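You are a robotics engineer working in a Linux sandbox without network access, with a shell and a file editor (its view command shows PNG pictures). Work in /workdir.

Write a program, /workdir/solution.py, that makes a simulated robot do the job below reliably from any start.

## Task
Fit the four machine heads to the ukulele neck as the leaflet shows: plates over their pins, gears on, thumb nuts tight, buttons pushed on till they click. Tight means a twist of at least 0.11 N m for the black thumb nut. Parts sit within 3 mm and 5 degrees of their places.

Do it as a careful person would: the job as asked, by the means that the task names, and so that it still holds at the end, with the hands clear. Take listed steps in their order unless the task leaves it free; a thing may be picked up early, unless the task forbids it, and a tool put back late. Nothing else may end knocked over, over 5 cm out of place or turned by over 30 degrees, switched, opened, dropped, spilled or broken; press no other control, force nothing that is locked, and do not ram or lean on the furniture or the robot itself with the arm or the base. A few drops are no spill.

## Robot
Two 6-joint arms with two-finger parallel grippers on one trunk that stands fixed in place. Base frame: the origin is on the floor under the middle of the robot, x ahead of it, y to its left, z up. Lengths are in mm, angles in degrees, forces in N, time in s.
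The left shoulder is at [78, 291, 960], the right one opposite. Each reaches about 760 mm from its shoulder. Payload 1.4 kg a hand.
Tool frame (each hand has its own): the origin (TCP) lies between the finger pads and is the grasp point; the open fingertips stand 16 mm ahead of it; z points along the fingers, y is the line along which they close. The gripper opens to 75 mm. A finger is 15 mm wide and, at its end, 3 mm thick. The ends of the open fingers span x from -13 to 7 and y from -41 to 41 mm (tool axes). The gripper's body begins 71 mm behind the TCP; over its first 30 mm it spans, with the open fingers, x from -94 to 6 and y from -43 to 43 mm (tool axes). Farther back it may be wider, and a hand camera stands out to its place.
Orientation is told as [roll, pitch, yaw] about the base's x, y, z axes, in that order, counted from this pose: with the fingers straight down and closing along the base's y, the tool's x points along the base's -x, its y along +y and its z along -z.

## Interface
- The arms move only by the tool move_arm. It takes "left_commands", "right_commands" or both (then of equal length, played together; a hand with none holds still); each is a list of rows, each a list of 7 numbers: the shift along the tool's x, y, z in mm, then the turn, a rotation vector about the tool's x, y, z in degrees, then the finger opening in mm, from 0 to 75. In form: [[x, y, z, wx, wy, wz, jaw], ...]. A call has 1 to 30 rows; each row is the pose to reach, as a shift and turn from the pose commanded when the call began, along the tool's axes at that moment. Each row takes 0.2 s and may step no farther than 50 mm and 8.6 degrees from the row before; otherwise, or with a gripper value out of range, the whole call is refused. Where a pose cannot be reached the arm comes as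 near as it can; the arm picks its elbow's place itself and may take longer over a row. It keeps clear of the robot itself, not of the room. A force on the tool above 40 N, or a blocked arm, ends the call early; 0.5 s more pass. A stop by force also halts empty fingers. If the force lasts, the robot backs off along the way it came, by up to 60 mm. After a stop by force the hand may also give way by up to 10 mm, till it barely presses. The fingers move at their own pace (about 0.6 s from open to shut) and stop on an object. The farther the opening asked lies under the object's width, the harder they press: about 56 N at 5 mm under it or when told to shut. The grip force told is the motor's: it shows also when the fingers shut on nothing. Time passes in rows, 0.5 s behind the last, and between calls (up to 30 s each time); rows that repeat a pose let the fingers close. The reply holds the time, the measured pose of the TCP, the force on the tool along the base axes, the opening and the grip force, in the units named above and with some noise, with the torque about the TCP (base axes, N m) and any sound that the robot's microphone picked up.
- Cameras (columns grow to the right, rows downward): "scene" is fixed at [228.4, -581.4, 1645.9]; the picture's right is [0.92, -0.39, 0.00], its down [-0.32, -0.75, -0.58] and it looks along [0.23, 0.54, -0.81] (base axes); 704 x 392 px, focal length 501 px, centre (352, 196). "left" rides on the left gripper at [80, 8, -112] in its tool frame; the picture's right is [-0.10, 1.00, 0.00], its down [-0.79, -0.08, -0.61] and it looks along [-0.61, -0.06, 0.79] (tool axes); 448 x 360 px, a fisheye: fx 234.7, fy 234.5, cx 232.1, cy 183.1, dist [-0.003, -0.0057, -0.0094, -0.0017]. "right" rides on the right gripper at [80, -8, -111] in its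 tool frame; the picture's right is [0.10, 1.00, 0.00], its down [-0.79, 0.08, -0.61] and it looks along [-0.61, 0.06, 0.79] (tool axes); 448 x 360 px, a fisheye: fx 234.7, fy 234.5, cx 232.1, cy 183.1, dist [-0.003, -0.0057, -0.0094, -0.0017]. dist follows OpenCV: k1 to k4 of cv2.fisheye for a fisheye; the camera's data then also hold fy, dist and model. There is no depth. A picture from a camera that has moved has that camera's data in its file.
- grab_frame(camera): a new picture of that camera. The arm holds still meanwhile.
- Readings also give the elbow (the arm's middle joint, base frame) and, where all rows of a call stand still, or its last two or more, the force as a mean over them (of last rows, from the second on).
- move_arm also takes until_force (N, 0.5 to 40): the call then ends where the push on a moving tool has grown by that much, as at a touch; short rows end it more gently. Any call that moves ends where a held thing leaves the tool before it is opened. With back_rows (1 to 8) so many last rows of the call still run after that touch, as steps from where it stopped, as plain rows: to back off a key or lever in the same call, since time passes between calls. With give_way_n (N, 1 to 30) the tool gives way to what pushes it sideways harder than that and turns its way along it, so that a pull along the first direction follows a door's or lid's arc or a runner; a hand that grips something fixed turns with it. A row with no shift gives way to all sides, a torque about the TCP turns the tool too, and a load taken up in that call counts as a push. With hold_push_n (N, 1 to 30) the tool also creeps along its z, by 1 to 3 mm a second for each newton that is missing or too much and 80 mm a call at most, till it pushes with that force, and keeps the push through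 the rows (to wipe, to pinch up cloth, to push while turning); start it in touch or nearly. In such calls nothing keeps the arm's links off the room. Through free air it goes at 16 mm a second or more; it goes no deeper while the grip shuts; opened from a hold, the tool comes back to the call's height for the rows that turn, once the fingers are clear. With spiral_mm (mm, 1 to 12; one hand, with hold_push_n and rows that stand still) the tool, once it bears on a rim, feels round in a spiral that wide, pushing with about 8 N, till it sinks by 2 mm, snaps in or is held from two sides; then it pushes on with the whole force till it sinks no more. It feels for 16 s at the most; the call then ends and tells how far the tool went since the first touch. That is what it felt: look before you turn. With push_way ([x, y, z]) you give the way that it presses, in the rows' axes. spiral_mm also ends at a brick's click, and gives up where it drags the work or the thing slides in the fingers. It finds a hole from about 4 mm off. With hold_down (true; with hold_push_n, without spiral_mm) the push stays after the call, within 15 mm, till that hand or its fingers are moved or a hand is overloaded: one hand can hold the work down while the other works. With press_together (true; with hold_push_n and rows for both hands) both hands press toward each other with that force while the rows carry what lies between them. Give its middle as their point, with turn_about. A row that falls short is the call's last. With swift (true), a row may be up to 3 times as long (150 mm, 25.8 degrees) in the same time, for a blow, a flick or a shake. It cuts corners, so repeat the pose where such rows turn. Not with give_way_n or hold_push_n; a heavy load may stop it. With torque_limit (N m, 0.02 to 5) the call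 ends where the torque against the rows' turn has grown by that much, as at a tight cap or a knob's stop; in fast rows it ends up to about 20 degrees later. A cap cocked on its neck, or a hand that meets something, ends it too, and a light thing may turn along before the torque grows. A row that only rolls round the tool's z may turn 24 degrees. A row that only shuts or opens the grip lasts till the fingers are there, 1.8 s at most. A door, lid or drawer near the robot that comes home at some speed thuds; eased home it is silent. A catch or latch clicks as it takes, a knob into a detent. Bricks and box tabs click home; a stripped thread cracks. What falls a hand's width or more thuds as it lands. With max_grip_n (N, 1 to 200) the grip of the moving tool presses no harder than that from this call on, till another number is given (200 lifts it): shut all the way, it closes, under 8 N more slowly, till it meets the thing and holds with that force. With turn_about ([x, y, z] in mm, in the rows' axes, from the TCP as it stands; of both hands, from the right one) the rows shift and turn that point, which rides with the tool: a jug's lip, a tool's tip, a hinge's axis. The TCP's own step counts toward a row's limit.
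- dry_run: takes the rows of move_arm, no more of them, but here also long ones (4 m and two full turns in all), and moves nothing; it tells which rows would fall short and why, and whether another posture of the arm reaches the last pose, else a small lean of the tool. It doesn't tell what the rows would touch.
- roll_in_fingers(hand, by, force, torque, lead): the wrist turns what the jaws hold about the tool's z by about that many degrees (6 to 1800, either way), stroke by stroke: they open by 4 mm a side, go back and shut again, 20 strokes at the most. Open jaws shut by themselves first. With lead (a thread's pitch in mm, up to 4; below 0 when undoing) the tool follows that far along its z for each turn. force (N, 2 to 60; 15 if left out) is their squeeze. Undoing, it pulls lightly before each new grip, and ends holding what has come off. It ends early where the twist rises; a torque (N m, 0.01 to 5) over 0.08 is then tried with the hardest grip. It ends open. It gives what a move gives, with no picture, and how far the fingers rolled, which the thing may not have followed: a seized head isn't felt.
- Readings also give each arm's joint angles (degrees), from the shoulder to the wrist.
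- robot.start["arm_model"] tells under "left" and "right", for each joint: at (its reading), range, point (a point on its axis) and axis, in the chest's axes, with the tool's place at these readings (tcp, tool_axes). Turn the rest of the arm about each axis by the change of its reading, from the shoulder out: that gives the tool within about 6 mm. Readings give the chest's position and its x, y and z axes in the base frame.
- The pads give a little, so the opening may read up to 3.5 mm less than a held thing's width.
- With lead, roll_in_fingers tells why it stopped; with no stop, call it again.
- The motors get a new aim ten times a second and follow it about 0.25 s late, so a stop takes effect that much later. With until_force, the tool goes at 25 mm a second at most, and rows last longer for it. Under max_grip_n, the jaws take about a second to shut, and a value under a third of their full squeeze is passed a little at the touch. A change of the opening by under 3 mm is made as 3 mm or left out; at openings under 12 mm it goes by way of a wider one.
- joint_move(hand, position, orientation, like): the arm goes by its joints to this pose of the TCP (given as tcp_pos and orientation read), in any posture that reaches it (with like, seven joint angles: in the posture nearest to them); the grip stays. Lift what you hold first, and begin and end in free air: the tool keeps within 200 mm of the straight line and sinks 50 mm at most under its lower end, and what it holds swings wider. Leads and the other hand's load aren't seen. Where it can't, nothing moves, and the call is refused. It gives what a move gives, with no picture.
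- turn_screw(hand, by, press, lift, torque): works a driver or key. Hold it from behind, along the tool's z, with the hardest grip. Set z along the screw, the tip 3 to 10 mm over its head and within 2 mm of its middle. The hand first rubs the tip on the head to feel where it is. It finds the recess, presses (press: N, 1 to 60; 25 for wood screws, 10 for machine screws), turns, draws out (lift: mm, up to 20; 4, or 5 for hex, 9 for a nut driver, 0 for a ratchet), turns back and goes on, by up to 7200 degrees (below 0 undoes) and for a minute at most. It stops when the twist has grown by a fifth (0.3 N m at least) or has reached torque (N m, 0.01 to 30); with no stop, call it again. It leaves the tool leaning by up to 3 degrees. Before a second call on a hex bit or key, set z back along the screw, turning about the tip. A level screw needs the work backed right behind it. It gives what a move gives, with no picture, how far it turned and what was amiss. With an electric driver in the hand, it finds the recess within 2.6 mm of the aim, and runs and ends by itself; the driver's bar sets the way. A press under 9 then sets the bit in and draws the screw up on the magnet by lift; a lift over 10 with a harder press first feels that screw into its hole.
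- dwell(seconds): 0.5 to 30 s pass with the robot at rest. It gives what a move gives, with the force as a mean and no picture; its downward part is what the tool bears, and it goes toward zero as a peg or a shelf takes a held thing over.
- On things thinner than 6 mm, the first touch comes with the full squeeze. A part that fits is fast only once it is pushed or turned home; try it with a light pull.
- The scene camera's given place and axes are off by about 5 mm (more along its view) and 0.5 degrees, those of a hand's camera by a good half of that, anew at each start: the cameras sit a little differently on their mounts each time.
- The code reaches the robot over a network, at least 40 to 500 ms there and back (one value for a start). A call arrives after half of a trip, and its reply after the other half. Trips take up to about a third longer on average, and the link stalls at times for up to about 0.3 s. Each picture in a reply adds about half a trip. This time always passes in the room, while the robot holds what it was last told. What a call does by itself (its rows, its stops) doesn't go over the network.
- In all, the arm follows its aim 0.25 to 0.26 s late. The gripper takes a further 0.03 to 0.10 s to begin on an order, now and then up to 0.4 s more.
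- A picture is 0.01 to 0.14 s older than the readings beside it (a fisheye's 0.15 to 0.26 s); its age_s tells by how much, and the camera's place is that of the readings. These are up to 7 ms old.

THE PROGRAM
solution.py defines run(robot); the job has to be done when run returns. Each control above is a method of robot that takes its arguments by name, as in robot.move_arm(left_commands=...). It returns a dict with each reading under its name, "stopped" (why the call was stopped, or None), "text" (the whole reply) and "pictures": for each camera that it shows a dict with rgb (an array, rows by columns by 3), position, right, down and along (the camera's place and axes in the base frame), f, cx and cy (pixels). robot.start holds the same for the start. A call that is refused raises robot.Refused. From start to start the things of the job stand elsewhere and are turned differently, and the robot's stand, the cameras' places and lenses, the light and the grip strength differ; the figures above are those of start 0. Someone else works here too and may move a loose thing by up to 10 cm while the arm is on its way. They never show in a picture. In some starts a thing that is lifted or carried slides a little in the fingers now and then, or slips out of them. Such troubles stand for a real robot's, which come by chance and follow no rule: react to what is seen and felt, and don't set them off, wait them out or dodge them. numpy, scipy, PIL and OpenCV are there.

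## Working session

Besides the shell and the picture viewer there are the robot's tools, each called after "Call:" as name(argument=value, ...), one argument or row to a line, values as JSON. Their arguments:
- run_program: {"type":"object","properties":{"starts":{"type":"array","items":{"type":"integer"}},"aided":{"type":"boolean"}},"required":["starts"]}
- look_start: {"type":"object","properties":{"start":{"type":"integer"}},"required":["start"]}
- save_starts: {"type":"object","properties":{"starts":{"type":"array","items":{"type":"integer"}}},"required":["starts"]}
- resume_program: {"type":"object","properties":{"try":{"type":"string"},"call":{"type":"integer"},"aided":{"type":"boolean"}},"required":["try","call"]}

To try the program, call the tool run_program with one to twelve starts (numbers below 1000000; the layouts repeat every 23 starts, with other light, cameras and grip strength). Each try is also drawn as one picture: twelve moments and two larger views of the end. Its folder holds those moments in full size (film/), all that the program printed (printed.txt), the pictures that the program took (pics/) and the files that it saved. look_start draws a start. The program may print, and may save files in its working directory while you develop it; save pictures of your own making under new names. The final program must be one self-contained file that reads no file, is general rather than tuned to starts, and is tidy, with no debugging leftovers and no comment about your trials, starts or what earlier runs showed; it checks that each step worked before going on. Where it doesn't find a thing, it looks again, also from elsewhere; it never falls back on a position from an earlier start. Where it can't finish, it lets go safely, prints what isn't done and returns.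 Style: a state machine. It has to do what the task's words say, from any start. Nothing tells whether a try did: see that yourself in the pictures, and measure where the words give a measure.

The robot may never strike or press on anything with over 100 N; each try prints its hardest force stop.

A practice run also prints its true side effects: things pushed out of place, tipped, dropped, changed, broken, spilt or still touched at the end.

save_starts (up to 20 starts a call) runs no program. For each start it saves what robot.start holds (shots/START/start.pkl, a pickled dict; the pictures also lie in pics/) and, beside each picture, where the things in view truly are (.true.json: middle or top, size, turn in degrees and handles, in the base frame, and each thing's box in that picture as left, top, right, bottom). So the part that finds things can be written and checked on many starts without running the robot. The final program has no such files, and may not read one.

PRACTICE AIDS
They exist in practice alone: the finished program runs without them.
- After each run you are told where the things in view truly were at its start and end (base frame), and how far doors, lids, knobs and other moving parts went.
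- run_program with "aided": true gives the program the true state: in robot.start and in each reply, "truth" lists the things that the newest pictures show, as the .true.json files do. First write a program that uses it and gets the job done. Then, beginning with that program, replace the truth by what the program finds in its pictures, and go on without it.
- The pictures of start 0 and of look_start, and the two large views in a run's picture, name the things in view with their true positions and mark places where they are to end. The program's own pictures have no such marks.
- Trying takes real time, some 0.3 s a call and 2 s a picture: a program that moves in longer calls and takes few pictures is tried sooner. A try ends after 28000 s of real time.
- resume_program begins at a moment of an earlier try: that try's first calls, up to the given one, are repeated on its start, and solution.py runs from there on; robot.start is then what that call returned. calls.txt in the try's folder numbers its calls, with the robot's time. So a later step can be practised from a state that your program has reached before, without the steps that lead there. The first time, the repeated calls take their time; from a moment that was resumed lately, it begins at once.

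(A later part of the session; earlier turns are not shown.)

```bash
cd /workdir; cat dev/src/00_head.py dev/src/10_geometry.py dev/src/20_shapes.py dev/src/30_kinematics.py
```

```text
"""Fit four machine heads to a ukulele neck: plates, gears, thumb nuts, buttons.

The hand cameras measure the outlines of the neck and the parts. One Kalman filter turns these
measurements into the places of the things and the errors of both arms. A state machine then takes
one part after the other through finding, picking, bringing, fitting and checking.

Lengths are in mm, angles in degrees, forces in N. Poses are 4 x 4 matrices.
"""
import functools
import itertools
from dataclasses import dataclass

import cv2
import numpy as np
from scipy.spatial import ConvexHull
from scipy.spatial.transform import Rotation

SIDES = ("left", "right")


# ------------------------------------------------------------------------------------ geometry

def frame(shift=(0, 0, 0), turn=(0, 0, 0)):
    """Poses from shifts and rotation vectors."""
    shift, turn = np.broadcast_arrays(np.asarray(shift, float), np.asarray(turn, float))
    pose = np.zeros(shift.shape[:-1] + (4, 4))
    matrices = Rotation.from_rotvec(np.radians(turn).reshape(-1, 3)).as_matrix()
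    pose[..., :3, :3] = matrices.reshape(shift.shape + (3,))
    pose[..., :3, 3] = shift
    pose[..., 3, 3] = 1
    return pose


def spin(axis, angle):
    """Turns about the x, y or z axis (0, 1, 2)."""
    angle = np.radians(angle)
    pose = np.zeros(np.shape(angle) + (4, 4)) + np.eye(4)
    i, j = (axis + 1) % 3, (axis + 2) % 3
    pose[..., i, i] = pose[..., j, j] = np.cos(angle)
    pose[..., j, i], pose[..., i, j] = np.sin(angle), -np.sin(angle)
    return pose


def twisted(twist):
    return frame(twist[..., :3], twist[..., 3:])


def twist_of(pose):
    turn = Rotation.from_matrix(pose[..., :3, :3].reshape(-1, 3, 3)).as_rotvec(degrees=True)
    return np.concatenate([pose[..., :3, 3], turn.reshape(pose.shape[:-2] + (3,))], -1)


def inverse(pose):
    return np.linalg.inv(pose)


def carry(pose, points):
    """Points of a frame, told in the frame around it."""
    points = np.asarray(points, float)
    if points.ndim == 1:
        return pose[..., :3, :3] @ points + pose[..., :3, 3]
    return points @ np.swapaxes(pose[..., :3, :3], -1, -2) + pose[..., None, :3, 3]


def flat(x, y, z=0.0, yaw=0.0):
    return frame((x, y, z), (0, 0, yaw))


def yaw_of(pose):
    return np.degrees(np.arctan2(pose[..., 1, 0] - pose[..., 0, 1], pose[..., 0, 0] + pose[..., 1, 1]))


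def lean_of(pose):
    return np.degrees(np.arccos(np.clip(pose[..., 2, 2], -1, 1)))


def wrap(angle):
    return (angle + 180) % 360 - 180


def unit(vectors):
    return vectors / (np.linalg.norm(vectors, axis=-1, keepdims=True) + 1e-12)


def ramp(value, low, high):
    return np.clip((value - low) / (high - low), 0, 1)


def grid(*axes):
    return np.stack(np.meshgrid(*axes, indexing="ij"), -1).reshape(-1, len(axes)).astype(float)


def span(reach, step):
    count = int(np.ceil(reach / step))
    return np.arange(-count, count + 1) * step


# -------------------------------------------------------------------------------------- shapes

class Solid:
    """A convex lump. Its material says what its outline looks like; None only hides things."""

    def __init__(self, corners, material):
        hull = ConvexHull(corners)
        self.corners, self.material, self.planes = corners, material, hull.equations
        self.middle = corners.mean(0)
        face, k = np.nonzero(hull.neighbors > np.arange(len(hull.simplices))[:, None])
        self.faces = face, hull.neighbors[face, k]
        self.starts = corners[hull.simplices[face, (k + 1) % 3]]
        self.runs = corners[hull.simplices[face, (k + 2) % 3]] - self.starts

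    def outline(self, eye, step):
        """Points on the outline as the eye sees it, and their outward normals."""
        facing = self.planes @ np.append(eye, 1) > 0
        rim = facing[self.faces[0]] != facing[self.faces[1]]
        starts, runs = self.starts[rim], self.runs[rim]
        lengths = np.linalg.norm(runs, axis=1)
        ends = np.cumsum(lengths)
        along = np.arange(step / 2, lengths.sum(), step)
        edge = np.searchsorted(ends, along)
        points = starts[edge] + runs[edge] * (1 - (ends[edge] - along) / lengths[edge])[:, None]
        normals = unit(np.cross(runs[edge], points - eye))
        return points, normals * np.sign(((points - self.middle) * normals).sum(1))[:, None]

    def entry(self, eye, points, margin=0.0):
        """Where the rays to the points enter, as a share of the way; infinite if they miss."""
        rates = (points - eye) @ self.planes[:, :3].T
        shares = (margin - self.planes @ np.append(eye, 1)) / np.where(rates == 0, 1e-9, rates)
        first = np.where(rates < 0, shares, -9).max(1)
        last = np.where(rates >= 0, shares, 9).min(1)
        return np.where((first < last) & (last > 0), first, np.inf)


class Shape:
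    """Solids, with round holes (x, y, radius, height) through the first, and bulk that has no clear edges."""

    def __init__(self, solids, holes=(), bulk=()):
        self.solids, self.holes, self.body = solids, holes, [*solids, *bulk]
        self.corners = np.vstack([solid.corners for solid in self.body])
        self.middle = (self.corners.min(0) + self.corners.max(0)) / 2
        self.radius = np.linalg.norm(self.corners - self.middle, axis=1).max()

    def outline(self, eye, step):
        pieces = [(solid, *solid.outline(eye, step)) for solid in self.solids if solid.material]
        for x, y, radius, height in self.holes:
            ring = circle(1, int(7 * radius / step) + 4)
            far = ring @ (eye[:2] - (x, y)) < 0
            pieces.append((self.solids[0], np.c_[(x, y) + radius * ring, height * ~far],
                           np.c_[-ring, np.zeros(len(ring))]))
        kept = []
        for solid, points, normals in pieces:
            clear = np.ones(len(points), bool)
            for other in self.solids:
                if other is not solid:
                    limit = np.inf if other.material in (solid.material, None) else 1
                    clear &= other.entry(eye, points + 0.6 * normals, 0.45) >= limit
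            kept.append((points[clear], normals[clear], np.full(clear.sum(), solid.material, "U8")))
        return [np.concatenate(column) for column in zip(*kept)]

    def hides(self, eye, points, margin):
        rays = unit(points - eye)
        near = np.linalg.norm(np.cross(rays, self.middle - eye), axis=1) < self.radius + margin
        hidden = np.zeros(len(points), bool)
        if near.any():
            for solid in self.body:
                hidden[near] |= solid.entry(eye, points[near], margin) < 1
        return hidden


def circle(radius, count=24):
    angles = np.arange(count) * 2 * np.pi / count
    return radius * np.c_[np.cos(angles), np.sin(angles)]


def prism(outline, low, high):
    return np.vstack([np.c_[outline, np.full(len(outline), z)] for z in (low, high)])


def box(xs, ys, zs):
    return grid(xs, ys, zs)


def lathe(profile, x=0.0, y=0.0):
    return np.vstack([np.c_[circle(radius) + (x, y), np.full(24, z)] for radius, z in profile])


def rod(radius, x0, x1, y, z):
    return lathe([(radius, x0), (radius, x1)], y, z)[:, [2, 0, 1]]


def mirrored(half):
    return np.array(half + [(x, -y) for x, y in half], float)


# The neck's frame lies on the headstock between the posts, with y toward the head's end. A part's
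# frame lies on its underside. The seats are the plates' frames on the neck, in the leaflet's order.
NECK_HEIGHT = 49.8
SEATS = [flat(-23, 34), flat(-23, -34), flat(23, 34, 0, 180), flat(23, -34, 0, 180)]
TIP = np.array([1.2, 0, 16.3])
TOES = np.array([[6.7, 0, 17.6], [-4, 0, 17.6]])
POST_HEIGHT = 17.8
THREAD_TOP = 16.6
PIN_Y = 15.7
PLATE_THICKNESS = 2.0
SHAFT_Y, SHAFT_Z, SHAFT_END = -16.8, 6.4, -39.5
HEADSTOCK = mirrored([(90, 0), (80.5, 42.5), (76, 46.5), (-61.5, 43.6), (-93.5, 22.6), (-110, 21)])[:, ::-1]
BUTTON = mirrored([(13.5, 6.1), (1.8, 13.4), (-1, 13.5), (-8, 12.4), (-11.2, 10.3), (-13, 7), (-13.5, 3)])

NECK = Shape(
    [Solid(prism(HEADSTOCK[HEADSTOCK[:, 1] > -100], -15.7, -1.2), "wood"),
     Solid(box((-23, 23), (-380, -92), (-23, 1)), None)]
    + [Solid(lathe([(3, 10.1), (3, 16.3), (2.2, POST_HEIGHT)], *seat[:2, 3]), "post") for seat in SEATS])
LEAFLET = Shape([Solid(prism([(0, -210), (0, 210), (3, -210), (3, 210)], 0, 297) @ spin(1, 30)[:3, :3].T, "paper")])
PLATFORM = Shape([Solid(box((-65, 165), (-412, 412), (850, 897)), None)])
SHAFT = Shape([Solid(rod(2.3, SHAFT_END, -15.7, SHAFT_Y, SHAFT_Z), "steel"), Solid(box((-15.7, -12.7), (-21.6, -12), (0, 12.3)), None)])
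SHAPES = {
    "plate": Shape(
        [Solid(box((-15.7, 15.7), (-22.7, 20.8), (0, PLATE_THICKNESS)), "steel"),
         Solid(box((-15.7, -12.7), (-21.6, -12), (0, 12.3)), "steel"),
         Solid(box((12.7, 15.7), (-21.6, -12), (0, 12.3)), "steel"),
         Solid(rod(4, -12.7, 12.7, SHAFT_Y, SHAFT_Z), "steel"),
         Solid(rod(2.3, SHAFT_END, -15.7, SHAFT_Y, SHAFT_Z), "steel")],
        [(0, 0, 4.8, PLATE_THICKNESS), (0, PIN_Y, 2, PLATE_THICKNESS)]),
    "gear": Shape([Solid(lathe([(12.2, 0), (12.2, 8)]), "brass")]),
    "nut": Shape([Solid(lathe([(9.1, 0), (9.1, 10)]), "black")]),
    "button": Shape([Solid(prism(BUTTON, 8.7, 8.9), "ivory")], bulk=[Solid(prism(BUTTON, 0, 8.9), None)]),
}


@functools.cache
def finger_shape(gap):
    """Both fingers in the tool's frame, from sections of (z, back x, thickness)."""
    pieces = [([(16.3, -4, 3), (7, -13.5, 4.5), (-10, -25.4, 7.35)], "finger"),
              ([(-10, -25.4, 7.35), (-35, -62, 17)], None), ([(-35, -62, 17), (-55, -94, 24), (-75, -94, 30)], None)]
    solids = []
    for way, (sections, material) in itertools.product((-1, 1), pieces):
        corners = [(x, way * (gap / 2 + y), z) for z, back, thickness in sections
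                   for x, y in ((6.7, 0), (6.7, thickness), (back, 0), (back, thickness / 2))]
        solids.append(Solid(np.array(corners), material))
    return Shape(solids)


# ---------------------------------------------------------------------------------- kinematics

JOINTS = [0, 1, 3, 4, 5, 6]


class Linkage:
    """One arm's kinematics as its motors see it, for any number of postures at once."""

    def __init__(self, start, side):
        model = start["arm_model"][side]
        at, axes = np.array(model["at"])[JOINTS], np.array(model["axis"])[JOINTS]
        base, shoulder, elbow, wrist, bend, _ = np.array(model["point"])[JOINTS]
        centre = bend + axes[4] * ((wrist - bend) @ axes[4])
        self.limits = np.array(model["range"], float)[JOINTS]
        self.limits[0] = np.sort(self.limits[0] * np.sign(axes[0, 2]))
        self.foot = np.array([*base[:2], shoulder[2] + start["chest position"][2]])
        self.offset = np.linalg.norm((shoulder - base)[:2])
        self.upper, self.fore = np.linalg.norm(elbow - shoulder), np.linalg.norm(wrist - elbow)
        self.crook = np.degrees(np.arccos((wrist - elbow)[2] / self.fore)) - at[1] - at[2]
        self.drop = np.linalg.norm(centre - wrist)
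        self.tool = np.array(model["tool_axes"]) @ (model["tcp"] - centre)

    def links(self, q):
        """The frames at the elbow, the wrist and the TCP."""
        q = np.moveaxis(np.asarray(q, float), -1, 0)
        elbow = frame(self.foot) @ spin(2, q[0]) @ flat(self.offset, 0) @ spin(1, q[1]) @ flat(0, 0, self.upper)
        wrist = elbow @ spin(1, q[2] + self.crook) @ flat(0, 0, self.fore) @ spin(1, q[3] - self.crook)
        return elbow, wrist, wrist @ flat(0, 0, self.drop) @ spin(0, q[4] - 90) @ spin(2, q[5]) @ frame(self.tool)

    def pose(self, q):
        return self.links(q)[-1]

    def joints(self, pose):
        """The posture for a pose; out of reach, the elbow's angle falls below its straight value."""
        centre = carry(pose, -self.tool) - self.foot
        swing = np.degrees(np.arctan2(centre[..., 1], centre[..., 0]))
        local = spin(2, -swing) @ pose
        pitch = np.arctan2(local[..., 0, 2], local[..., 2, 2]) % (2 * np.pi)
        bend = -np.degrees(np.arcsin(np.clip(local[..., 1, 2], -1, 1)))
        roll = np.degrees(np.arctan2(local[..., 1, 0], local[..., 1, 1]))
        out = np.hypot(centre[..., 0], centre[..., 1]) - self.offset - self.drop * np.sin(pitch)
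        up = centre[..., 2] - self.drop * np.cos(pitch)
        cosine = (out ** 2 + up ** 2 - self.upper ** 2 - self.fore ** 2) / (2 * self.upper * self.fore)
        knee = np.arccos(np.clip(cosine, -1, 1))
        lift = np.arctan2(out, up) - np.arctan2(self.fore * np.sin(knee), self.upper + self.fore * np.cos(knee))
        lift, knee = np.degrees(lift), np.degrees(knee) - self.crook - 100 * np.maximum(cosine - 1, 0)
        return np.stack([swing, lift, knee, np.degrees(pitch) - lift - knee, bend + 90, roll], -1)

    def spare(self, q):
        """How many degrees lie between a posture and the nearest end of a joint's use."""
        low = self.limits[:, 0].copy()
        low[2] = 12 - self.crook
        return np.minimum(q - low, self.limits[:, 1] - q).min(-1)

    def jacobian(self, q, point=(0, 0, 0)):
        """Motion of a point of the tool (mm) and turn (degrees) in base axes, per degree of each joint."""
        poses = self.pose(q + np.vstack([np.zeros(6), 0.01 * np.eye(6)])) @ frame(point)
        moves = twist_of(inverse(poses[0]) @ poses[1:]) / 0.01
        return np.vstack([poses[0, :3, :3] @ moves[:, :3].T, poses[0, :3, :3] @ moves[:, 3:].T])

    def leverage(self, q):
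        """How far the hand's weight hangs out from each joint, in units of 300 mm."""
        elbow, wrist, tool = self.links(q)
        weight = carry(tool, (-self.tool[0], 0, -110))
        out = np.stack([np.cos(np.radians(q[..., 0])), np.sin(np.radians(q[..., 0])), 0 * q[..., 0]], -1)
        levers = [((weight - origin) * out).sum(-1) for origin in (self.foot, elbow[..., :3, 3], wrist[..., :3, 3])]
        sideways = -100 * np.sin(np.radians(q[..., 4] - 90))
        return np.stack([0 * sideways, *levers, sideways, 0 * sideways], -1) / 300
```

```bash
cd /workdir; cat dev/src/40_estimate.py dev/src/50_vision.py
```

```text
# ---------------------------------------------------------------------------------- estimation

class Filter:
    """A Kalman filter over named blocks. A pose is any function of a batch of states."""

    def __init__(self):
        self.mean, self.cov, self.blocks = np.zeros(0), np.zeros((0, 0)), {}

    def reset(self, name, sigma):
        """Give a block, new or old, the mean zero and its own doubt."""
        if name not in self.blocks:
            self.blocks[name] = slice(len(self.mean), len(self.mean) + len(sigma))
            self.mean, self.cov = np.pad(self.mean, (0, len(sigma))), np.pad(self.cov, (0, len(sigma)))
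        self.fade(name, np.zeros(len(sigma)), sigma)

    def fade(self, name, keep, sigma):
        block = self.blocks[name]
        self.mean[block] *= keep
        self.cov[block] *= keep[:, None]
        self.cov[:, block] *= keep
        self.loosen(name, np.sqrt(1 - keep ** 2) * sigma)

    def loosen(self, name, sigma):
        block = self.blocks[name]
        self.cov[block, block] += np.diag(np.square(sigma))

    def tie(self, name, slope):
        """Replace a block by a linear function of the state's error."""
        block = self.blocks[name]
        change = np.eye(len(self.mean))
        change[block] = slope
        self.cov = change @ self.cov @ change.T
        self.mean[block] = 0

    def linearise(self, function, state=None):
        """A pose and the slope of its own twist over the state."""
        state = self.mean if state is None else state
        poses = function(state + np.vstack([0 * state, 1e-3 * np.eye(len(state))]))
        return poses[0], twist_of(inverse(poses[0]) @ poses[1:]).T / 1e-3

    def update(self, function, seen, information, pull):
        """Take in a cost of t'(information)t + 2 pull't on the twist t from the seen pose."""
        state = self.mean
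        for _ in range(3):
            pose, slope = self.linearise(function, state)
            off = twist_of(inverse(seen) @ pose) + slope @ (self.mean - state)
            cross = self.cov @ slope.T
            gain = cross @ inverse(np.eye(6) + information @ slope @ cross)
            state = self.mean - gain @ (information @ off + pull)
        cov = self.cov - gain @ information @ cross.T
        self.mean, self.cov = state, (cov + cov.T) / 2


class Thing:
    """Something whose pose is estimated in the frame of its parent: the bench, the neck or a hand."""

    def __init__(self, belief, kind, shape, parent, local, sigma):
        self.belief, self.kind, self.shape = belief, kind, shape
        self.put(parent, local, sigma)

    def put(self, parent, local, sigma):
        self.parent, self.local = parent, local
        self.belief.reset(self, sigma)

    def hand_over(self, parent):
        local, slope = self.belief.linearise(lambda x: inverse(parent.poses(x)) @ self.poses(x))
        self.parent, self.local = parent, local
        self.belief.tie(self, slope)

    def poses(self, x):
        own = self.local @ twisted(x[..., self.belief.blocks[self]])
        return own if self.parent is None else self.parent.poses(x) @ own

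    @property
    def pose(self):
        return self.poses(self.belief.mean)

    @property
    def middle(self):
        return carry(self.pose, self.shape.middle)

    def seen_from(self, other):
        return inverse(other.pose) @ self.pose

    def doubt(self, other):
        """Standard deviations of its twist relative to another thing."""
        slope = self.belief.linearise(lambda x: inverse(other.poses(x)) @ self.poses(x))[1]
        return np.sqrt(np.diag(slope @ self.belief.cov @ slope.T))


class ArmModel:
    """Where a hand and its camera truly are, given the motors' readings."""

    DOUBTS = {
        "zero": [1.5, 2, 2, 2.5, 2.5, 2.5],
        "gain": [0.3, 0.3, 0.3, 0.3, 0.3, 0.3],
        "sag": [0, 0.6, 0.6, 1, 1, 0],
        "foot": [3, 3, 3, 0.3, 0.3, 0.3],
        "wrist": [3, 3, 3, 1, 1, 1],
        "camera": [2.5, 2.5, 2.5, 0.4, 0.4, 0.4],
        "drift": [0.08, 0.1, 0.1, 0.15, 0.15, 0.15],
        "play": [0.08, 0.03, 0.03, 0.06, 0.08, 0.12],
    }
    MIDDLE = np.array([0, 45, 80, 45, 90, 0])
    BENDING = 0.055

    def __init__(self, belief, start, side):
        self.belief, self.side = belief, side
        self.linkage = Linkage(start, side)
        self.read = read_pose(start, side)
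        self.q, self.lag = self.linkage.joints(self.read), np.zeros(6)
        self.mount = inverse(self.read) @ camera_pose(start["pictures"][side])
        for name, sigma in self.DOUBTS.items():
            belief.reset((side, name), np.array(sigma))

    def note(self, reply, aim):
        """Take new readings. Links bend under a load; errors that no formula holds fade as the joints move."""
        self.read = read_pose(reply, self.side)
        q = self.linkage.joints(self.read)
        self.lag = self.linkage.joints(aim) - q
        q = q - self.BENDING * (self.lag - np.clip(self.lag, -0.4, 0.4))
        moved = np.abs(q - self.q)
        self.q = q
        self.belief.fade((self.side, "drift"), np.full(6, np.exp(-moved.max() / 40)), self.DOUBTS["drift"])
        self.belief.fade((self.side, "play"), np.exp(-(moved / 0.25) ** 2), self.DOUBTS["play"])

    def block(self, x, name):
        return x[..., self.belief.blocks[self.side, name]]

    def true_poses(self, x, q):
        error = (self.block(x, "zero") + self.block(x, "drift") + self.block(x, "play")
                 + self.block(x, "gain") * (q - self.MIDDLE) / 60 + self.block(x, "sag") * self.linkage.leverage(q))
        foot = frame(self.linkage.foot)
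        return (foot @ twisted(self.block(x, "foot")) @ inverse(foot)
                @ self.linkage.pose(q + error) @ twisted(self.block(x, "wrist")))

    def poses(self, x):
        return self.true_poses(x, self.q)

    def camera_poses(self, x, q):
        return self.true_poses(x, q) @ self.mount @ twisted(self.block(x, "camera"))

    @property
    def pose(self):
        return self.poses(self.belief.mean)

    def pose_at(self, q):
        return self.true_poses(self.belief.mean, q)

    def joints_for(self, pose):
        """The readings at which the hand truly has this pose."""
        q = self.linkage.joints(pose @ inverse(self.pose) @ self.read)
        for _ in range(4):
            q = self.linkage.joints(pose @ inverse(self.pose_at(q)) @ self.linkage.pose(q))
        return q


def read_pose(reply, side):
    pose = np.eye(4)
    pose[:3, :3] = Rotation.from_euler("xyz", reply[side + "_orientation"], degrees=True).as_matrix()
    pose[:3, 3] = reply[side + "_tcp_pos"]
    return pose @ spin(1, 180)


def camera_pose(data):
    pose = np.eye(4)
    pose[:3, :3] = Rotation.from_matrix(np.array([data["right"], data["down"], data["along"]]).T).as_matrix()
    pose[:3, 3] = data["position"]
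    return pose


# -------------------------------------------------------------------------------------- vision

def colour_features(rgb):
    """Redness, yellowness and brightness, as logarithms."""
    logs = np.log(rgb + 4)
    return np.stack([logs[..., 0] - logs[..., 1], logs[..., 1] - logs[..., 2], logs[..., 1]], -1)


def likeness(material, colour):
    """How much a colour, told relative to the bench's, looks like a material: 0 to 1."""
    red, yellow, bright = colour[..., 0], colour[..., 1], colour[..., 2]
    if material == "bench":
        return (ramp(red, -0.1, -0.05) * ramp(red, 0.15, 0.08) * ramp(yellow, -0.15, -0.07)
                * ramp(yellow, 0.28, 0.16) * ramp(bright, -1.35, -0.95))
    if material == "wood":
        return ramp(red, 0.1, 0.26) * ramp(yellow, 0.45, 0.3) * ramp(bright, -2.1, -1.6)
    if material == "brass":
        return ramp(yellow, 0.15, 0.38) * ramp(bright, -1.7, -1.2) * ramp(red, 0.36, 0.26)
    if material == "black":
        return ramp(bright, -0.75, -1.25) * ramp(red, 0.3, 0.2)
    pale = ramp(yellow, -0.05, -0.15) * ramp(red, 0.1, 0.0)
    return pale * ramp(bright, -0.8, -0.4) if material == "ivory" else pale


def boundary(material, inner, outer):
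    """How much a pair of colours looks like the edge of a material: 0 to 1."""
    def gained(name):
        return likeness(name, inner) - likeness(name, outer)

    darker = outer[..., 2] - inner[..., 2]
    if material == "post":
        return ramp(outer[..., 0] - inner[..., 0], 0.05, 0.2) * likeness("wood", outer)
    if material == "wood":
        return likeness("wood", inner) * np.maximum(1 - likeness("wood", outer), ramp(inner[..., 0] - outer[..., 0], 0.07, 0.17))
    if material == "finger":
        return ramp(inner[..., 2], -0.3, -0.6) * np.maximum(ramp(darker, 0.15, 0.5), -gained("wood"))
    if material == "paper":
        brighter = 0.7 * ramp(-darker, 0.05, 0.25) * likeness("ivory", inner)
        return np.maximum(brighter, likeness("bench", outer) * likeness("steel", inner))
    if material == "steel":
        on_grey = 0.6 * likeness("steel", outer) * ramp(np.abs(darker), 0.08, 0.3)
        return np.maximum.reduce([gained("steel"), -gained("bench"), -gained("wood"), on_grey])
    if material == "black":
        return np.maximum(gained("black"), likeness("black", inner) * ramp(darker, 0.15, 0.5))
    if material == "ivory":
        return np.maximum(gained("ivory"), 0.7 * likeness("ivory", inner) * ramp(np.abs(darker), 0.05, 0.2))
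    return np.maximum(gained(material), 0)


def sample(image, pixels):
    shape = pixels.shape[:-1]
    pixels = pixels.reshape(-1, 2).astype(np.float32)
    rows = np.pad(pixels, ((0, 256 - len(pixels) % 256), (0, 0))).reshape(-1, 256, 2)
    values = cv2.remap(image, rows, None, cv2.INTER_LINEAR, borderMode=cv2.BORDER_REPLICATE)
    return values.reshape(-1, *image.shape[2:])[:len(pixels)].reshape(shape + image.shape[2:])


class Picture:
    """One picture of a hand's fisheye camera."""

    def __init__(self, data, bench_colour):
        self.focus = np.array([data["f"], data["fy"]])
        self.centre = np.array([data["cx"], data["cy"]])
        self.bend = np.array([*data["dist"][::-1], 1])
        rgb = np.asarray(data["rgb"], np.float32)
        self.size = np.array(rgb.shape[1::-1])
        self.light = 255 * (rgb / 255) ** 2.2
        colour = colour_features(cv2.GaussianBlur(rgb, (0, 0), 0.7))
        self.bench_colour = self.commonest(colour[:240:2, ::2].reshape(-1, 3), bench_colour)
        self.colour = (colour - self.bench_colour).astype(np.float32)

    @staticmethod
    def commonest(colours, guess):
        for width in (0.1, 0.07, 0.05, 0.04):
            near = (np.abs(colours - guess) < (width, 1.4 * width, 0.8)).all(1)
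            if near.sum() < 1200:
                break
            guess = np.median(colours[near], axis=0)
        return guess

    def project(self, points):
        radius = np.hypot(points[..., 0], points[..., 1]) + 1e-9
        angle = np.minimum(np.arctan2(radius, points[..., 2]), 1.35)
        return self.centre + self.focus * points[..., :2] * (angle * np.polyval(self.bend, angle ** 2) / radius)[..., None]

    def rays(self, pixels):
        offsets = (pixels - self.centre) / self.focus
        radius = angle = np.linalg.norm(offsets, axis=-1, keepdims=True) + 1e-9
        for _ in range(6):
            angle = radius / np.polyval(self.bend, angle ** 2)
        return np.concatenate([offsets * np.sin(angle) / radius, np.cos(angle)], -1)

    def shows(self, pixels):
        """Inside the lens's circle and above the gripper's body."""
        return ((pixels > 4).all(-1) & (pixels[..., 0] < self.size[0] - 5) & (pixels[..., 1] < self.centre[1] + 55)
                & (np.linalg.norm(pixels - self.centre, axis=-1) < 0.94 * self.focus[0]))

    def edges(self, pixels, normals, materials, reach):
        """Along each normal, the distance to the best edge of that material, and its weight."""
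        steps = span(reach + 3, 0.5)
        lines = pixels[:, None] + normals[:, None] * steps[:, None]
        across = (normals[:, ::-1] * (1, -1))[:, None]
        light = sum(sample(self.light, lines + k * across) for k in (-1, 0, 1)) / 3
        slope = np.linalg.norm(light[:, 7:-3] - light[:, 3:-7], axis=2)
        rgb = 255 * (light / 255) ** (1 / 2.2)
        contrast = np.linalg.norm(rgb[:, 7:-3] - rgb[:, 3:-7], axis=2)
        colour = colour_features(rgb) - self.bench_colour
        fits = np.zeros_like(slope)
        for material in set(materials):
            rows = materials == material
            fits[rows] = boundary(material, colour[rows, :-10], colour[rows, 10:])
        steps = steps[5:-5]
        peaks = (slope[:, 1:-1] >= slope[:, :-2]) & (slope[:, 1:-1] > slope[:, 2:])
        merit = peaks * (np.sqrt(contrast) * fits * np.exp(-0.5 * (steps / reach) ** 2))[:, 1:-1]
        rows, best = np.arange(len(pixels)), merit.argmax(1) + 1
        before, top, after = (slope[rows, best + k] for k in (-1, 0, 1))
        distances = steps[best] + np.clip(0.25 * (before - after) / np.minimum(before - 2 * top + after, -1e-6), -0.5, 0.5)
        return distances, (merit.max(1) > 0) * fits[rows, best] * ramp(contrast[rows, best], 0, 20)


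@dataclass
class Sighting:
    """A shape's pose in the camera's frame, what the edges say about it and how many of them agree."""
    pose: np.ndarray
    information: np.ndarray
    pull: np.ndarray
    support: float
    count: int

    def misfit(self, expected, cov):
        """How badly the edges go with an expected pose: minus twice the log of their likelihood."""
        off = twist_of(inverse(self.pose) @ expected)
        slope, growth = self.information @ off + self.pull, np.eye(6) + self.information @ cov
        return off @ (slope + self.pull) - slope @ cov @ np.linalg.solve(growth, slope) + np.linalg.slogdet(growth)[1]


class Tracker:
    """Fits a shape's outline to a picture. Screens are the (shape, pose) pairs that may hide it."""

    FLOOR = np.diag(np.square([0.12, 0.12, 0.12, 0.12, 0.12, 0.12]))
    BLOOM = 0.25

    def __init__(self, picture, shape, screens):
        self.picture, self.shape = picture, shape
        self.screens = [(screen, inverse(pose)) for screen, pose in screens]

    def outline(self, pose):
        """The visible outline: points, normals and materials."""
        eye = inverse(pose)[:3, 3]
        step = max(np.linalg.norm(eye) / self.picture.focus[0] * 2.5, self.shape.radius / 90)
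        points, normals, materials = self.shape.outline(eye, step)
        beside = carry(pose, points + normals * step / 2)
        shown = self.picture.shows(self.picture.project(beside))
        for screen, into in self.screens:
            shown &= ~screen.hides(into[:3, 3], carry(into, beside - 3.5 * unit(beside)), 1.0)
        return points[shown], normals[shown], materials[shown]

    def pixels(self, pose, points, normals):
        pixels = self.picture.project(carry(pose, points))
        return pixels, unit(self.picture.project(carry(pose, points + 0.1 * normals)) - pixels)

    def scores(self, pose, twists, width=2.5):
        """How well the outline at a pose, moved by each twist, lies between the right colours."""
        points, normals, materials = self.outline(pose)
        if len(points) < 8:
            return np.zeros(len(twists))
        pixels, outward = self.pixels(pose @ twisted(twists), points, normals)
        inner, outer = (sample(self.picture.colour, pixels + way * width * outward) for way in (-1, 1))
        total = sum(boundary(material, inner[:, materials == material], outer[:, materials == material]).sum(1)
                    for material in set(materials))
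        return total / len(points)

    def sparse_scores(self, pose, twists):
        """Like scores, for far-flung twists of a big flat shape: sums up what shows of its outline."""
        points, normals, materials = self.shape.outline(inverse(pose)[:3, 3], 25)
        pixels, outward = self.pixels(pose @ twisted(twists), points, normals)
        inner, outer = (sample(self.picture.colour, pixels + way * 4 * outward) for way in (-1, 1))
        return (boundary(materials[0], inner, outer) * self.picture.shows(pixels)).sum(1)

    def find(self, expected, cov):
        """Fit near the expected pose; where that is in doubt, search by trial poses first."""
        random = np.random.default_rng(0)
        points = self.outline(expected)[0][::4]
        if len(points) < 2:
            return self.fit(expected, expected, cov)
        pose, spread, size = expected, cov, self.picture.focus[0] * self.shape.radius / np.linalg.norm(expected[:3, 3])
        for _ in range(4):
            twists = random.multivariate_normal(np.zeros(6), 1.5 * spread, 500, check_valid="ignore")
            moves = self.picture.project(carry(pose @ twisted(twists[:40]), points)) - self.picture.project(carry(pose, points))
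            blur = np.sqrt(np.mean(moves ** 2))
            if blur < 1.8:
                break
            best = twists[np.argsort(-self.scores(pose, twists, np.clip(blur / 2, 2, max(2, min(size / 5, 9)))))[:20]]
            pose, spread = pose @ twisted((best[0] + np.median(best, axis=0)) / 2), np.cov(best.T) * 0.7 + 0.02 * spread
        return self.fit(pose, expected, cov, (5, 3, 2, 1.5) if blur > 1 or pose is not expected else (3, 2, 1.5))

    def fit(self, pose, expected, cov, reaches=(5, 3, 2, 1.5)):
        """Starting from a pose, balance the edges against the expected pose and its covariance."""
        sighting = Sighting(pose, np.zeros((6, 6)), np.zeros(6), 0.0, 0)
        nudges = twisted(0.01 * np.eye(6))
        for reach in reaches:
            points, normals, materials = self.outline(pose)
            if len(points) < 8:
                return Sighting(pose, np.zeros((6, 6)), np.zeros(6), 0.0, len(points))
            pixels, outward = self.pixels(pose, points, normals)
            distances, weights = self.picture.edges(pixels, outward, materials, reach)
            slopes = ((self.picture.project(carry(pose @ nudges, points)) - pixels) * outward).sum(-1).T / 0.01
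            slopes = np.c_[slopes, np.ones(len(points))]
            off, step = twist_of(inverse(expected) @ pose), np.zeros(7)
            for _ in range(4):
                misses = slopes @ step - distances
                trust = weights / (1 + (misses / (0.35 * reach)) ** 2) / 0.6 ** 2
                normal = slopes.T @ (slopes * trust[:, None])
                normal[6, 6] += 1 / self.BLOOM ** 2
                pull = -slopes.T @ (trust * distances)
                share = normal[:6, 6] / normal[6, 6]
                information = normal[:6, :6] - np.outer(share, normal[6, :6])
                reduced = pull[:6] - share * pull[6]
                step[:6] = np.linalg.solve(np.eye(6) + cov @ information, -off - cov @ reduced)
                step[6] = -(pull[6] + normal[6, :6] @ step[:6]) / normal[6, 6]
            pose = pose @ twisted(step[:6])
            soften = inverse(np.eye(6) + information @ self.FLOOR)
            agree = (weights > 0.3) & (np.abs(slopes @ step - distances) < 1.2)
            support = agree.sum() / max((agree | (materials != "post")).sum(), 1)
            sighting = Sighting(pose, soften @ information, soften @ (reduced + information @ step[:6]), support, len(points))
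        return sighting
```

```bash
cd /workdir; cat dev/src/60_arm.py dev/src/65_room.py dev/src/70_shop.py
```

```text
# -------------------------------------------------------------------------------------- motion

class Trouble(Exception):
    """A step did not go as meant."""


class Arm:
    """Sends one arm along joint postures and keeps track of the pose it was last told."""

    STEP_MM, STEP_DEGREES = 36, 6
    STIFFNESS = np.array([80, 80, 80, 10, 10, 10])  # N m per radian

    def __init__(self, robot, belief, side):
        self.robot, self.side = robot, side
        self.model = ArmModel(belief, robot.start, side)
        self.linkage = self.model.linkage
        self.reply = robot.start
        self.aim, self.settled = self.model.read, 0
        self.jaw = min(self.gap, 75)
        self.held = None

    @property
    def gap(self):
        return self.reply[self.side + "_finger_gap"]

    @property
    def force(self):
        return np.array(self.reply.get(self.side + "_mean force", self.reply[self.side + "_force"]))

    @property
    def pose(self):
        return self.model.pose

    @property
    def aimed_joints(self):
        return self.linkage.joints(self.aim)

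    def send(self, postures, jaws=None, **options):
        """Play one row per posture. Returns why the robot ended early, if it did."""
        poses = self.linkage.pose(np.array(postures))
        jaws = np.broadcast_to(self.jaw if jaws is None else jaws, len(poses))
        while len(poses):
            twists = twist_of(inverse(self.aim) @ poses[:30])
            count = max(1, int(np.cumprod(np.linalg.norm(twists[:, 3:], axis=1) < 140).sum()))
            rows = np.c_[twists[:count], np.clip(jaws[:count], 0, 75)].tolist()
            self.reply = self.robot.move_arm(**{self.side + "_commands": rows}, **options)
            ended = self.reply["stopped"] or next((key for key in self.reply if "out of reach" in key), None)
            self.aim, self.jaw = read_pose(self.reply, self.side) if ended else poses[count - 1], jaws[count - 1]
            self.model.note(self.reply, self.aim)
            if ended:
                self.settled = 0
                return ended
            poses, jaws = poses[count:], jaws[count:]
        return None

    def between(self, postures, step=STEP_MM):
        """Rows from the present aim through these postures."""
        rows = [self.aimed_joints]
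        for goal in postures:
            poses = self.linkage.pose(np.linspace(rows[-1], goal, 13))
            twists = twist_of(inverse(poses[:-1]) @ poses[1:]) * 12
            need = max(np.linalg.norm(twists[:, :3], axis=1).max() / step,
                       np.linalg.norm(twists[:, 3:], axis=1).max() / self.STEP_DEGREES)
            rows += list(np.linspace(rows[-1], goal, int(need) + 2)[1:])
        return rows[1:]

    def strain(self, q, point, force, torque=(0, 0, 0)):
        """How far beyond a posture to aim for a point of the tool to exert a force and a torque (N m)."""
        load = np.r_[np.degrees(force) / 1000, torque] @ self.linkage.jacobian(q, point)
        return np.degrees(load / self.STIFFNESS) * (1 + self.model.BENDING)

    def rocked(self, rows, point=TIP, count=9):
        """The rows with a rocking about a point of the tool that dies away at the last of them.

        It moves every joint beyond its friction, which so leaves the joints where they are aimed."""
        slope = self.linkage.jacobian(rows[0], point)
        turn = np.r_[0, 0, 0, carry(spin(2, rows[-1][0]), (0.95, 0.85, 0.5))]
        swing = np.linalg.solve(slope.T @ slope + 0.01 * np.eye(6), slope.T @ turn)
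        rows = list(rows) + [rows[-1]] * count
        return [row + swing * min(left / count, 1) * (-1) ** left for left, row in zip(range(len(rows))[::-1], rows)]

    def play(self, rows, jaws=None, **options):
        ended = self.send(rows, jaws, **options)
        if ended:
            raise Trouble(f"the {self.side} arm ended early: {ended}")

    def move(self, postures, jaw=None, settle=False, step=STEP_MM):
        """Go through free air."""
        rows = self.between(postures, step)
        self.play(rows + (self.rocked(rows[-1:]) if settle else []), jaw)
        if settle:
            self.settled += 1
            self.aim = self.aim @ twisted(twist_of(inverse(self.aim) @ self.model.read) / min(self.settled, 10))

    def glide(self, goal, point=TIP, force=(0, 0, 0), torque=(0, 0, 0), step=3):
        """Go a short way to a true pose and press there with a point of the tool."""
        q = self.model.joints_for(goal)
        rows = self.between([q], step)
        if np.any(force) or np.any(torque):
            rows += list(q + np.outer((0, 0, 0.3, 0.6, 1), self.strain(q, point, force, torque)))
        self.play(self.rocked(rows, point))

    def seek(self, goal, point, force, reach, phase=0):
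        """Press lightly with a point of the tool while it circles ever wider across the force."""
        across = np.linalg.svd(force[None])[2][1:]
        shares = np.r_[np.sqrt(np.arange(19) / 18), 0]
        angles = phase + 0.8 * np.arange(20)
        shifts = reach * shares[:, None] * np.c_[np.cos(angles), np.sin(angles)] @ across
        q = self.model.joints_for(frame(shifts) @ goal)
        q += self.strain(q[0], point, force)
        self.play(self.rocked(self.between(q[:1], 6) + list(q), point))

    def set_jaw(self, *openings):
        self.play([self.aimed_joints] * len(openings), openings)


# ----------------------------------------------------------------------------------- the room

def box_distance(points, low, high):
    over = np.maximum(np.subtract(low, points), points - high)
    return np.linalg.norm(np.maximum(over, 0), axis=-1) + np.minimum(over.max(-1), 0)


def hand_balls(gap):
    """Balls (x, y, z, radius) that cover the hand; the first eight are the fingers' ends."""
    ends = [(5.5, 1.5, 15, 1.5), (-3, 1.5, 15, 1.5), (4, 3, 0, 3), (-16, 2.5, 0, 3)]
    roots = [(1, 6, -20, 6), (-35, 5, -20, 6), (-3, 10, -42, 10), (-32, 9, -42, 10), (-62, 8, -42, 10),
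             (-5, 12, -62, 12), (-45, 12, -62, 12), (-83, 12, -62, 12)]
    fingers = [(x, way * (gap / 2 + y), z, r) for x, y, z, r in ends + roots for way in (-1, 1)]
    body = [(x, y, -86, 17) for x in (-10, -44, -78) for y in (-30, 30)]
    return np.array(fingers + body + [(-44, 0, -125, 34), (-44, 0, -170, 40), (30, 0, -140, 12), (86, 0, -119, 24)], float)


class Heights:
    """How high things stand on the bench, carved out of the views that show it bare."""

    CELL, CORNER, CELLS = 3.0, np.array([0.0, -750.0]), (310, 500)
    LEVELS = np.array([4, 12, 24, 40, 60, 90, 130, 180, 240.0])

    def __init__(self, shop):
        self.floor = shop.bench.pose[2, 3]
        self.cells = self.CORNER + self.CELL * grid(*map(np.arange, self.CELLS))
        standing = np.ones(len(self.cells), bool)
        self.layers = []
        for level in self.LEVELS:
            points = np.c_[self.cells, np.full(len(self.cells), self.floor + level)][standing]
            seen, clear, bare = sum(view.votes(points, shop) for view in shop.survey)
            if not self.layers:
                self.bare = ((bare >= 1) & (bare >= 0.7 * seen)).reshape(self.CELLS)
            standing[standing] = (seen > 0) & (clear < 0.25 * seen)
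            layer = standing.reshape(self.CELLS).astype(np.uint8)
            self.layers.append(cv2.morphologyEx(layer, cv2.MORPH_OPEN, np.ones((3, 3), np.uint8)))
        self.distances = None

    def leave_out(self, parts):
        """Parts are kept track of one by one, so their places count as bare here."""
        for part in parts:
            near = np.linalg.norm(self.cells - part.middle[:2], axis=1) < part.shape.radius + 7
            self.bare |= near.reshape(self.CELLS)
            for layer in self.layers:
                layer[near.reshape(self.CELLS)] = 0
        self.distances = np.dstack([self.spread(1 - layer) for layer in self.layers])

    def spread(self, free):
        return np.minimum(cv2.distanceTransform(free.astype(np.uint8), cv2.DIST_L2, 5) * self.CELL, 300)

    def at(self, table, points):
        index = np.clip(np.round((points[..., :2] - self.CORNER) / self.CELL), 0, np.subtract(self.CELLS, 1)).astype(int)
        return table[index[..., 0], index[..., 1]]

    def distance(self, points):
        tops = self.floor + np.append(self.LEVELS[1:], 300)
        return np.hypot(self.at(self.distances, points), np.maximum(points[..., 2:] - tops, 0)).min(-1)


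class View:
    """A picture with the readings that belong to it."""

    def __init__(self, picture, arm):
        self.picture, self.model, self.q = picture, arm.model, arm.model.q
        self.fingers = finger_shape(round(arm.gap, 1))

    def cameras(self, x):
        return self.model.camera_poses(x, self.q)

    @property
    def camera(self):
        return self.cameras(self.model.belief.mean)

    def open_pixels(self):
        """Where the picture shows the room and not the hand."""
        pixels = grid(*map(np.arange, self.picture.size // 4)) * 4 + 1.5
        into = inverse(self.model.pose_at(self.q)) @ self.camera
        hidden = self.fingers.hides(into[:3, 3], carry(into, 400 * self.picture.rays(pixels)), 2.5)
        mask = (self.picture.shows(pixels) & ~hidden).reshape(self.picture.size // 4).T
        return cv2.resize(mask.astype(np.float32), self.picture.size.tolist(), interpolation=cv2.INTER_NEAREST)

    def colours(self, points):
        """The colours that the picture has at points of the room, and which of them it shows."""
        pixels = self.picture.project(carry(inverse(self.camera), points))
        return sample(self.picture.colour, pixels), sample(self.open_pixels, pixels) > 0.5

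    def unscreened(self, points, shop, beyond=1.0):
        """Which rays to the points, drawn out that many times, miss the platform, the neck and the leaflet."""
        eye = self.camera[:3, 3]
        free = np.ones(len(points), bool)
        for shape, pose in ((PLATFORM, np.eye(4)), (NECK, shop.neck.pose), (LEAFLET, shop.leaflet.pose)):
            into = inverse(pose)
            for solid in shape.solids[:2]:
                free[free] = solid.entry(carry(into, eye), carry(into, points[free]), 6 if shape is LEAFLET else 2) > beyond
        return free

    def votes(self, points, shop):
        """For each point: seen; seen in front of the bench or the floor; seen in front of the bench."""
        colour, shown = self.colours(points)
        shown &= np.linalg.norm(points - self.camera[:3, 3], axis=1) < 650
        shown[shown] = self.unscreened(points[shown], shop, 3)
        bare = likeness("bench", colour) > 0.5
        floor = (colour[:, 0] > 0.1) & (colour[:, 1] > 0.15)
        return np.array([shown, shown & (bare | floor), shown & bare], int)


class Shop:
    """What is known about the bench and both arms, with the means to look and to move safely."""

    def __init__(self, robot):
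        self.robot, self.belief = robot, Filter()
        self.arms = [Arm(robot, self.belief, side) for side in SIDES]
        self.bench_colours = {side: np.array([0.2, 0.44, 4.8]) for side in SIDES}
        self.bench = self.neck = self.leaflet = self.heights = None
        self.parts, self.survey = [], []

    def other(self, arm):
        return self.arms[1 - self.arms.index(arm)]

    # ---- looking

    def look(self, arm):
        """Take a picture and set the hand's pose right by the neck, if it shows."""
        data = self.robot.grab_frame(camera=arm.side)["pictures"][arm.side]
        picture = Picture(data, self.bench_colours[arm.side])
        self.bench_colours[arm.side] = picture.bench_colour
        view = View(picture, arm)
        view.anchored = self.neck is not None and self.measure(view, self.neck, 0.45, 40)
        return view

    def tracker(self, view, shape, thing=None):
        into = inverse(view.camera)
        screens = [(view.fingers, into @ view.model.pose_at(view.q)), (PLATFORM, into)]
        screens += [(other.shape, into @ other.pose) for other in [self.neck, self.leaflet] + self.parts
                    if other is not None and other is not thing]
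        return Tracker(view.picture, shape, screens)

    def measure(self, view, thing, support=0.5, count=12, slack=None, shape=None):
        """Correct the estimates by a thing's outline. False if the picture doesn't bear it out.

        The slack tells how far the thing may have shifted since it was last seen."""
        return self.take_in(self.tracker(view, shape or thing.shape, thing), thing, support, count, slack,
                            lambda x: inverse(view.cameras(x)) @ thing.poses(x))

    def measure_fingers(self, view):
        return self.take_in(Tracker(view.picture, view.fingers, []), None, 0.6, 40, None,
                            lambda x: inverse(view.cameras(x)) @ view.model.true_poses(x, view.q))

    def take_in(self, tracker, thing, support, count, slack, function):
        expected, slope = self.belief.linearise(function)
        cov = slope @ self.belief.cov @ slope.T
        sighting, shifted = tracker.find(expected, cov), False
        if slack is not None:
            wide = cov + np.diag(np.square(slack))
            other = tracker.find(expected, wide)
            shifted = other.support > sighting.support + 0.12 or (
                other.support > sighting.support - 0.03 and other.misfit(expected, wide) + 8 < other.misfit(expected, cov))
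            if shifted:
                sighting, cov = other, wide
        off = twist_of(inverse(expected) @ sighting.pose)
        surprise = np.sqrt(off @ np.linalg.solve(cov + 1e-3 * np.eye(6), off))
        good = sighting.support >= support and sighting.count >= count and surprise < 7
        trace("sight", (thing.kind if thing else "fingers") + "*" * bool(shifted), tracker, sighting, off, cov, surprise, good)  # dev
        if good:
            if shifted:
                self.belief.loosen(thing, slack)
            self.belief.update(function, sighting.pose, sighting.information, sighting.pull)
        return good

    def note_touch(self, thing, point, base, level):
        """A point of a hand or of what it holds rests at a level of the bench's or the neck's frame."""
        def place(x):
            return frame(carry(inverse(base.poses(x)) @ thing.poses(x), point))

        seen = place(self.belief.mean)
        trace("touch", seen[2, 3] - level)  # dev
        seen[2, 3] = level
        self.belief.update(place, seen, np.diag([0, 0, 1 / 0.4 ** 2, 0, 0, 0]), np.zeros(6))

    # ---- keeping clear

    def distances(self, points):
        """From points to the nearest obstacle but the arms, the bench's top, the neck and the loose parts."""
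        found = [box_distance(points, PLATFORM.corners.min(0), PLATFORM.corners.max(0)) - 8]
        if self.leaflet is not None:
            local = carry(inverse(self.leaflet.pose @ spin(1, 30)), points)
            found.append(box_distance(local, (0, -210, -100), (150, 210, 297)))
        if self.heights is not None:
            found.append(self.heights.distance(points))
        return np.min(found, axis=0)

    def clearance(self, arm, q, gap, skip=None, working=False):
        """The least room round the hand in each posture. At work, the fingers' ends may touch down."""
        balls = hand_balls(gap)
        if arm.held is not None and not working:
            load = carry(arm.held.seen_from(arm.model), box(*zip(arm.held.shape.corners.min(0), arm.held.shape.corners.max(0))))
            balls = np.vstack([balls, np.c_[load, np.zeros(8)]])
        points = carry(arm.model.pose_at(q), balls[:, :3])
        room = self.distances(points)
        if not working:
            other = self.other(arm)
            elbow, wrist, tool = other.linkage.links(other.model.q)
            for ball in (*np.linspace(elbow[:3, 3], wrist[:3, 3], 4), *carry(tool, [(-44, 0, -150), (-44, 0, -50), (60, 0, -115)])):
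                room = np.minimum(room, np.linalg.norm(points - ball, axis=-1) - 85)
        shoulder = carry(frame(arm.linkage.foot) @ spin(2, q[..., 0]), (arm.linkage.offset, 0, 0))
        elbow = arm.linkage.links(q)[0][..., :3, 3]
        for share, radius in ((-0.1, 75), (0.25, 55), (0.5, 50)):
            room = np.minimum(room, np.linalg.norm(points - (shoulder + share * (elbow - shoulder))[..., None, :], axis=-1) - radius)
        ends = 8 if working else 0
        if self.neck is not None:
            local = carry(inverse(self.neck.pose), points)
            below = np.minimum.reduce([
                box_distance(local, (-48, -112, -60), (48, 92, 0)), box_distance(local, (-30, -400, -60), (30, -100, 4)),
                box_distance(local, (-36, -45, 0), (36, 45, 21)), local[..., 2] + NECK_HEIGHT])
            if working:
                beside = np.minimum(box_distance(local, (-48, -112, -60), (48, 92, -8)),
                                    box_distance(local, (-30, -400, -60), (30, -100, 4)))
                below[..., :ends] = np.where(local[..., :ends, 2] > -5, 99, beside[..., :ends])
            room = np.minimum(room, below)
        for part in self.parts:
            if part is not skip and part is not arm.held and part.parent is self.bench:
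                local = carry(inverse(part.pose), points)
                room = np.minimum(room, box_distance(local, part.shape.corners.min(0), part.shape.corners.max(0)))
        return (room - balls[:, 3]).min(-1)

    def travel(self, arm, goal, jaw=None, settle=True):
        """Go to a true pose of the hand, rising and drawing in as far as the way needs."""
        start, end = arm.aimed_joints, arm.model.joints_for(goal)
        gap = max(arm.gap, jaw or 0)
        need = min(22.0, self.clearance(arm, np.array([start, end]), gap).min() - 1.5)
        routes = []
        for rise, draw in itertools.product((0, 30, 60, 100, 150, 220), (0, 40, 100)):
            top = min(arm.pose[2, 3], goal[2, 3]) + rise
            vias = [self.drawn_in(arm, q, top, draw) for q in (start, end)]
            stops = [start, *vias, end]
            route = np.concatenate([np.linspace(a, b, count) for a, b, count in zip(stops, stops[1:], (5, 14, 5))])
            if arm.linkage.spare(route).min() > min(1, arm.linkage.spare(np.array([start, end])).min() - 0.1):
                room = self.clearance(arm, route, gap)
                short = max(need - room.min(), 0) + max(22 - room[7:-7].min(), 0) * ramp(np.abs(end - start).max(), 5, 12)
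                routes.append((30 * short + rise + draw, stops[1:]))
                if short == 0 and draw == 0:
                    break
        if not routes:
            raise Trouble("no way leads there")
        arm.move(min(routes, key=lambda route: route[0])[1], jaw, settle)

    @staticmethod
    def drawn_in(arm, q, top, draw):
        pose = arm.linkage.pose(q)
        pose[:2, 3] -= draw * unit(pose[:2, 3] - arm.linkage.foot[:2])
        pose[2, 3] += max(top - arm.model.pose_at(q)[2, 3], 0)
        return arm.linkage.joints(pose)

    def park(self, arm):
        swing = 12 * np.sign(arm.linkage.foot[1])
        goal = lookout(arm, swing, 240, 50, 0)
        if np.linalg.norm(arm.pose[:3, 3] - goal[:3, 3]) > 30:
            self.travel(arm, goal, settle=False)


def hand_pose(place, heading, tilt, point=TIP):
    """The hand with a point of it at a place, the fingers leaning toward a heading and closing level."""
    return frame(place) @ spin(2, heading) @ spin(1, 180 - np.asarray(tilt, float)) @ frame(-np.asarray(point))


def lookout(arm, swing, out, up, tilt, turn=0):
    """A pose told from the arm's own shoulder."""
    place = carry(frame(arm.linkage.foot) @ spin(2, swing) @ frame(np.stack(np.broadcast_arrays(out, 0, up), -1)), (0, 0, 0))
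    return hand_pose(place, np.add(swing, turn), tilt, (0, 0, 0))
```

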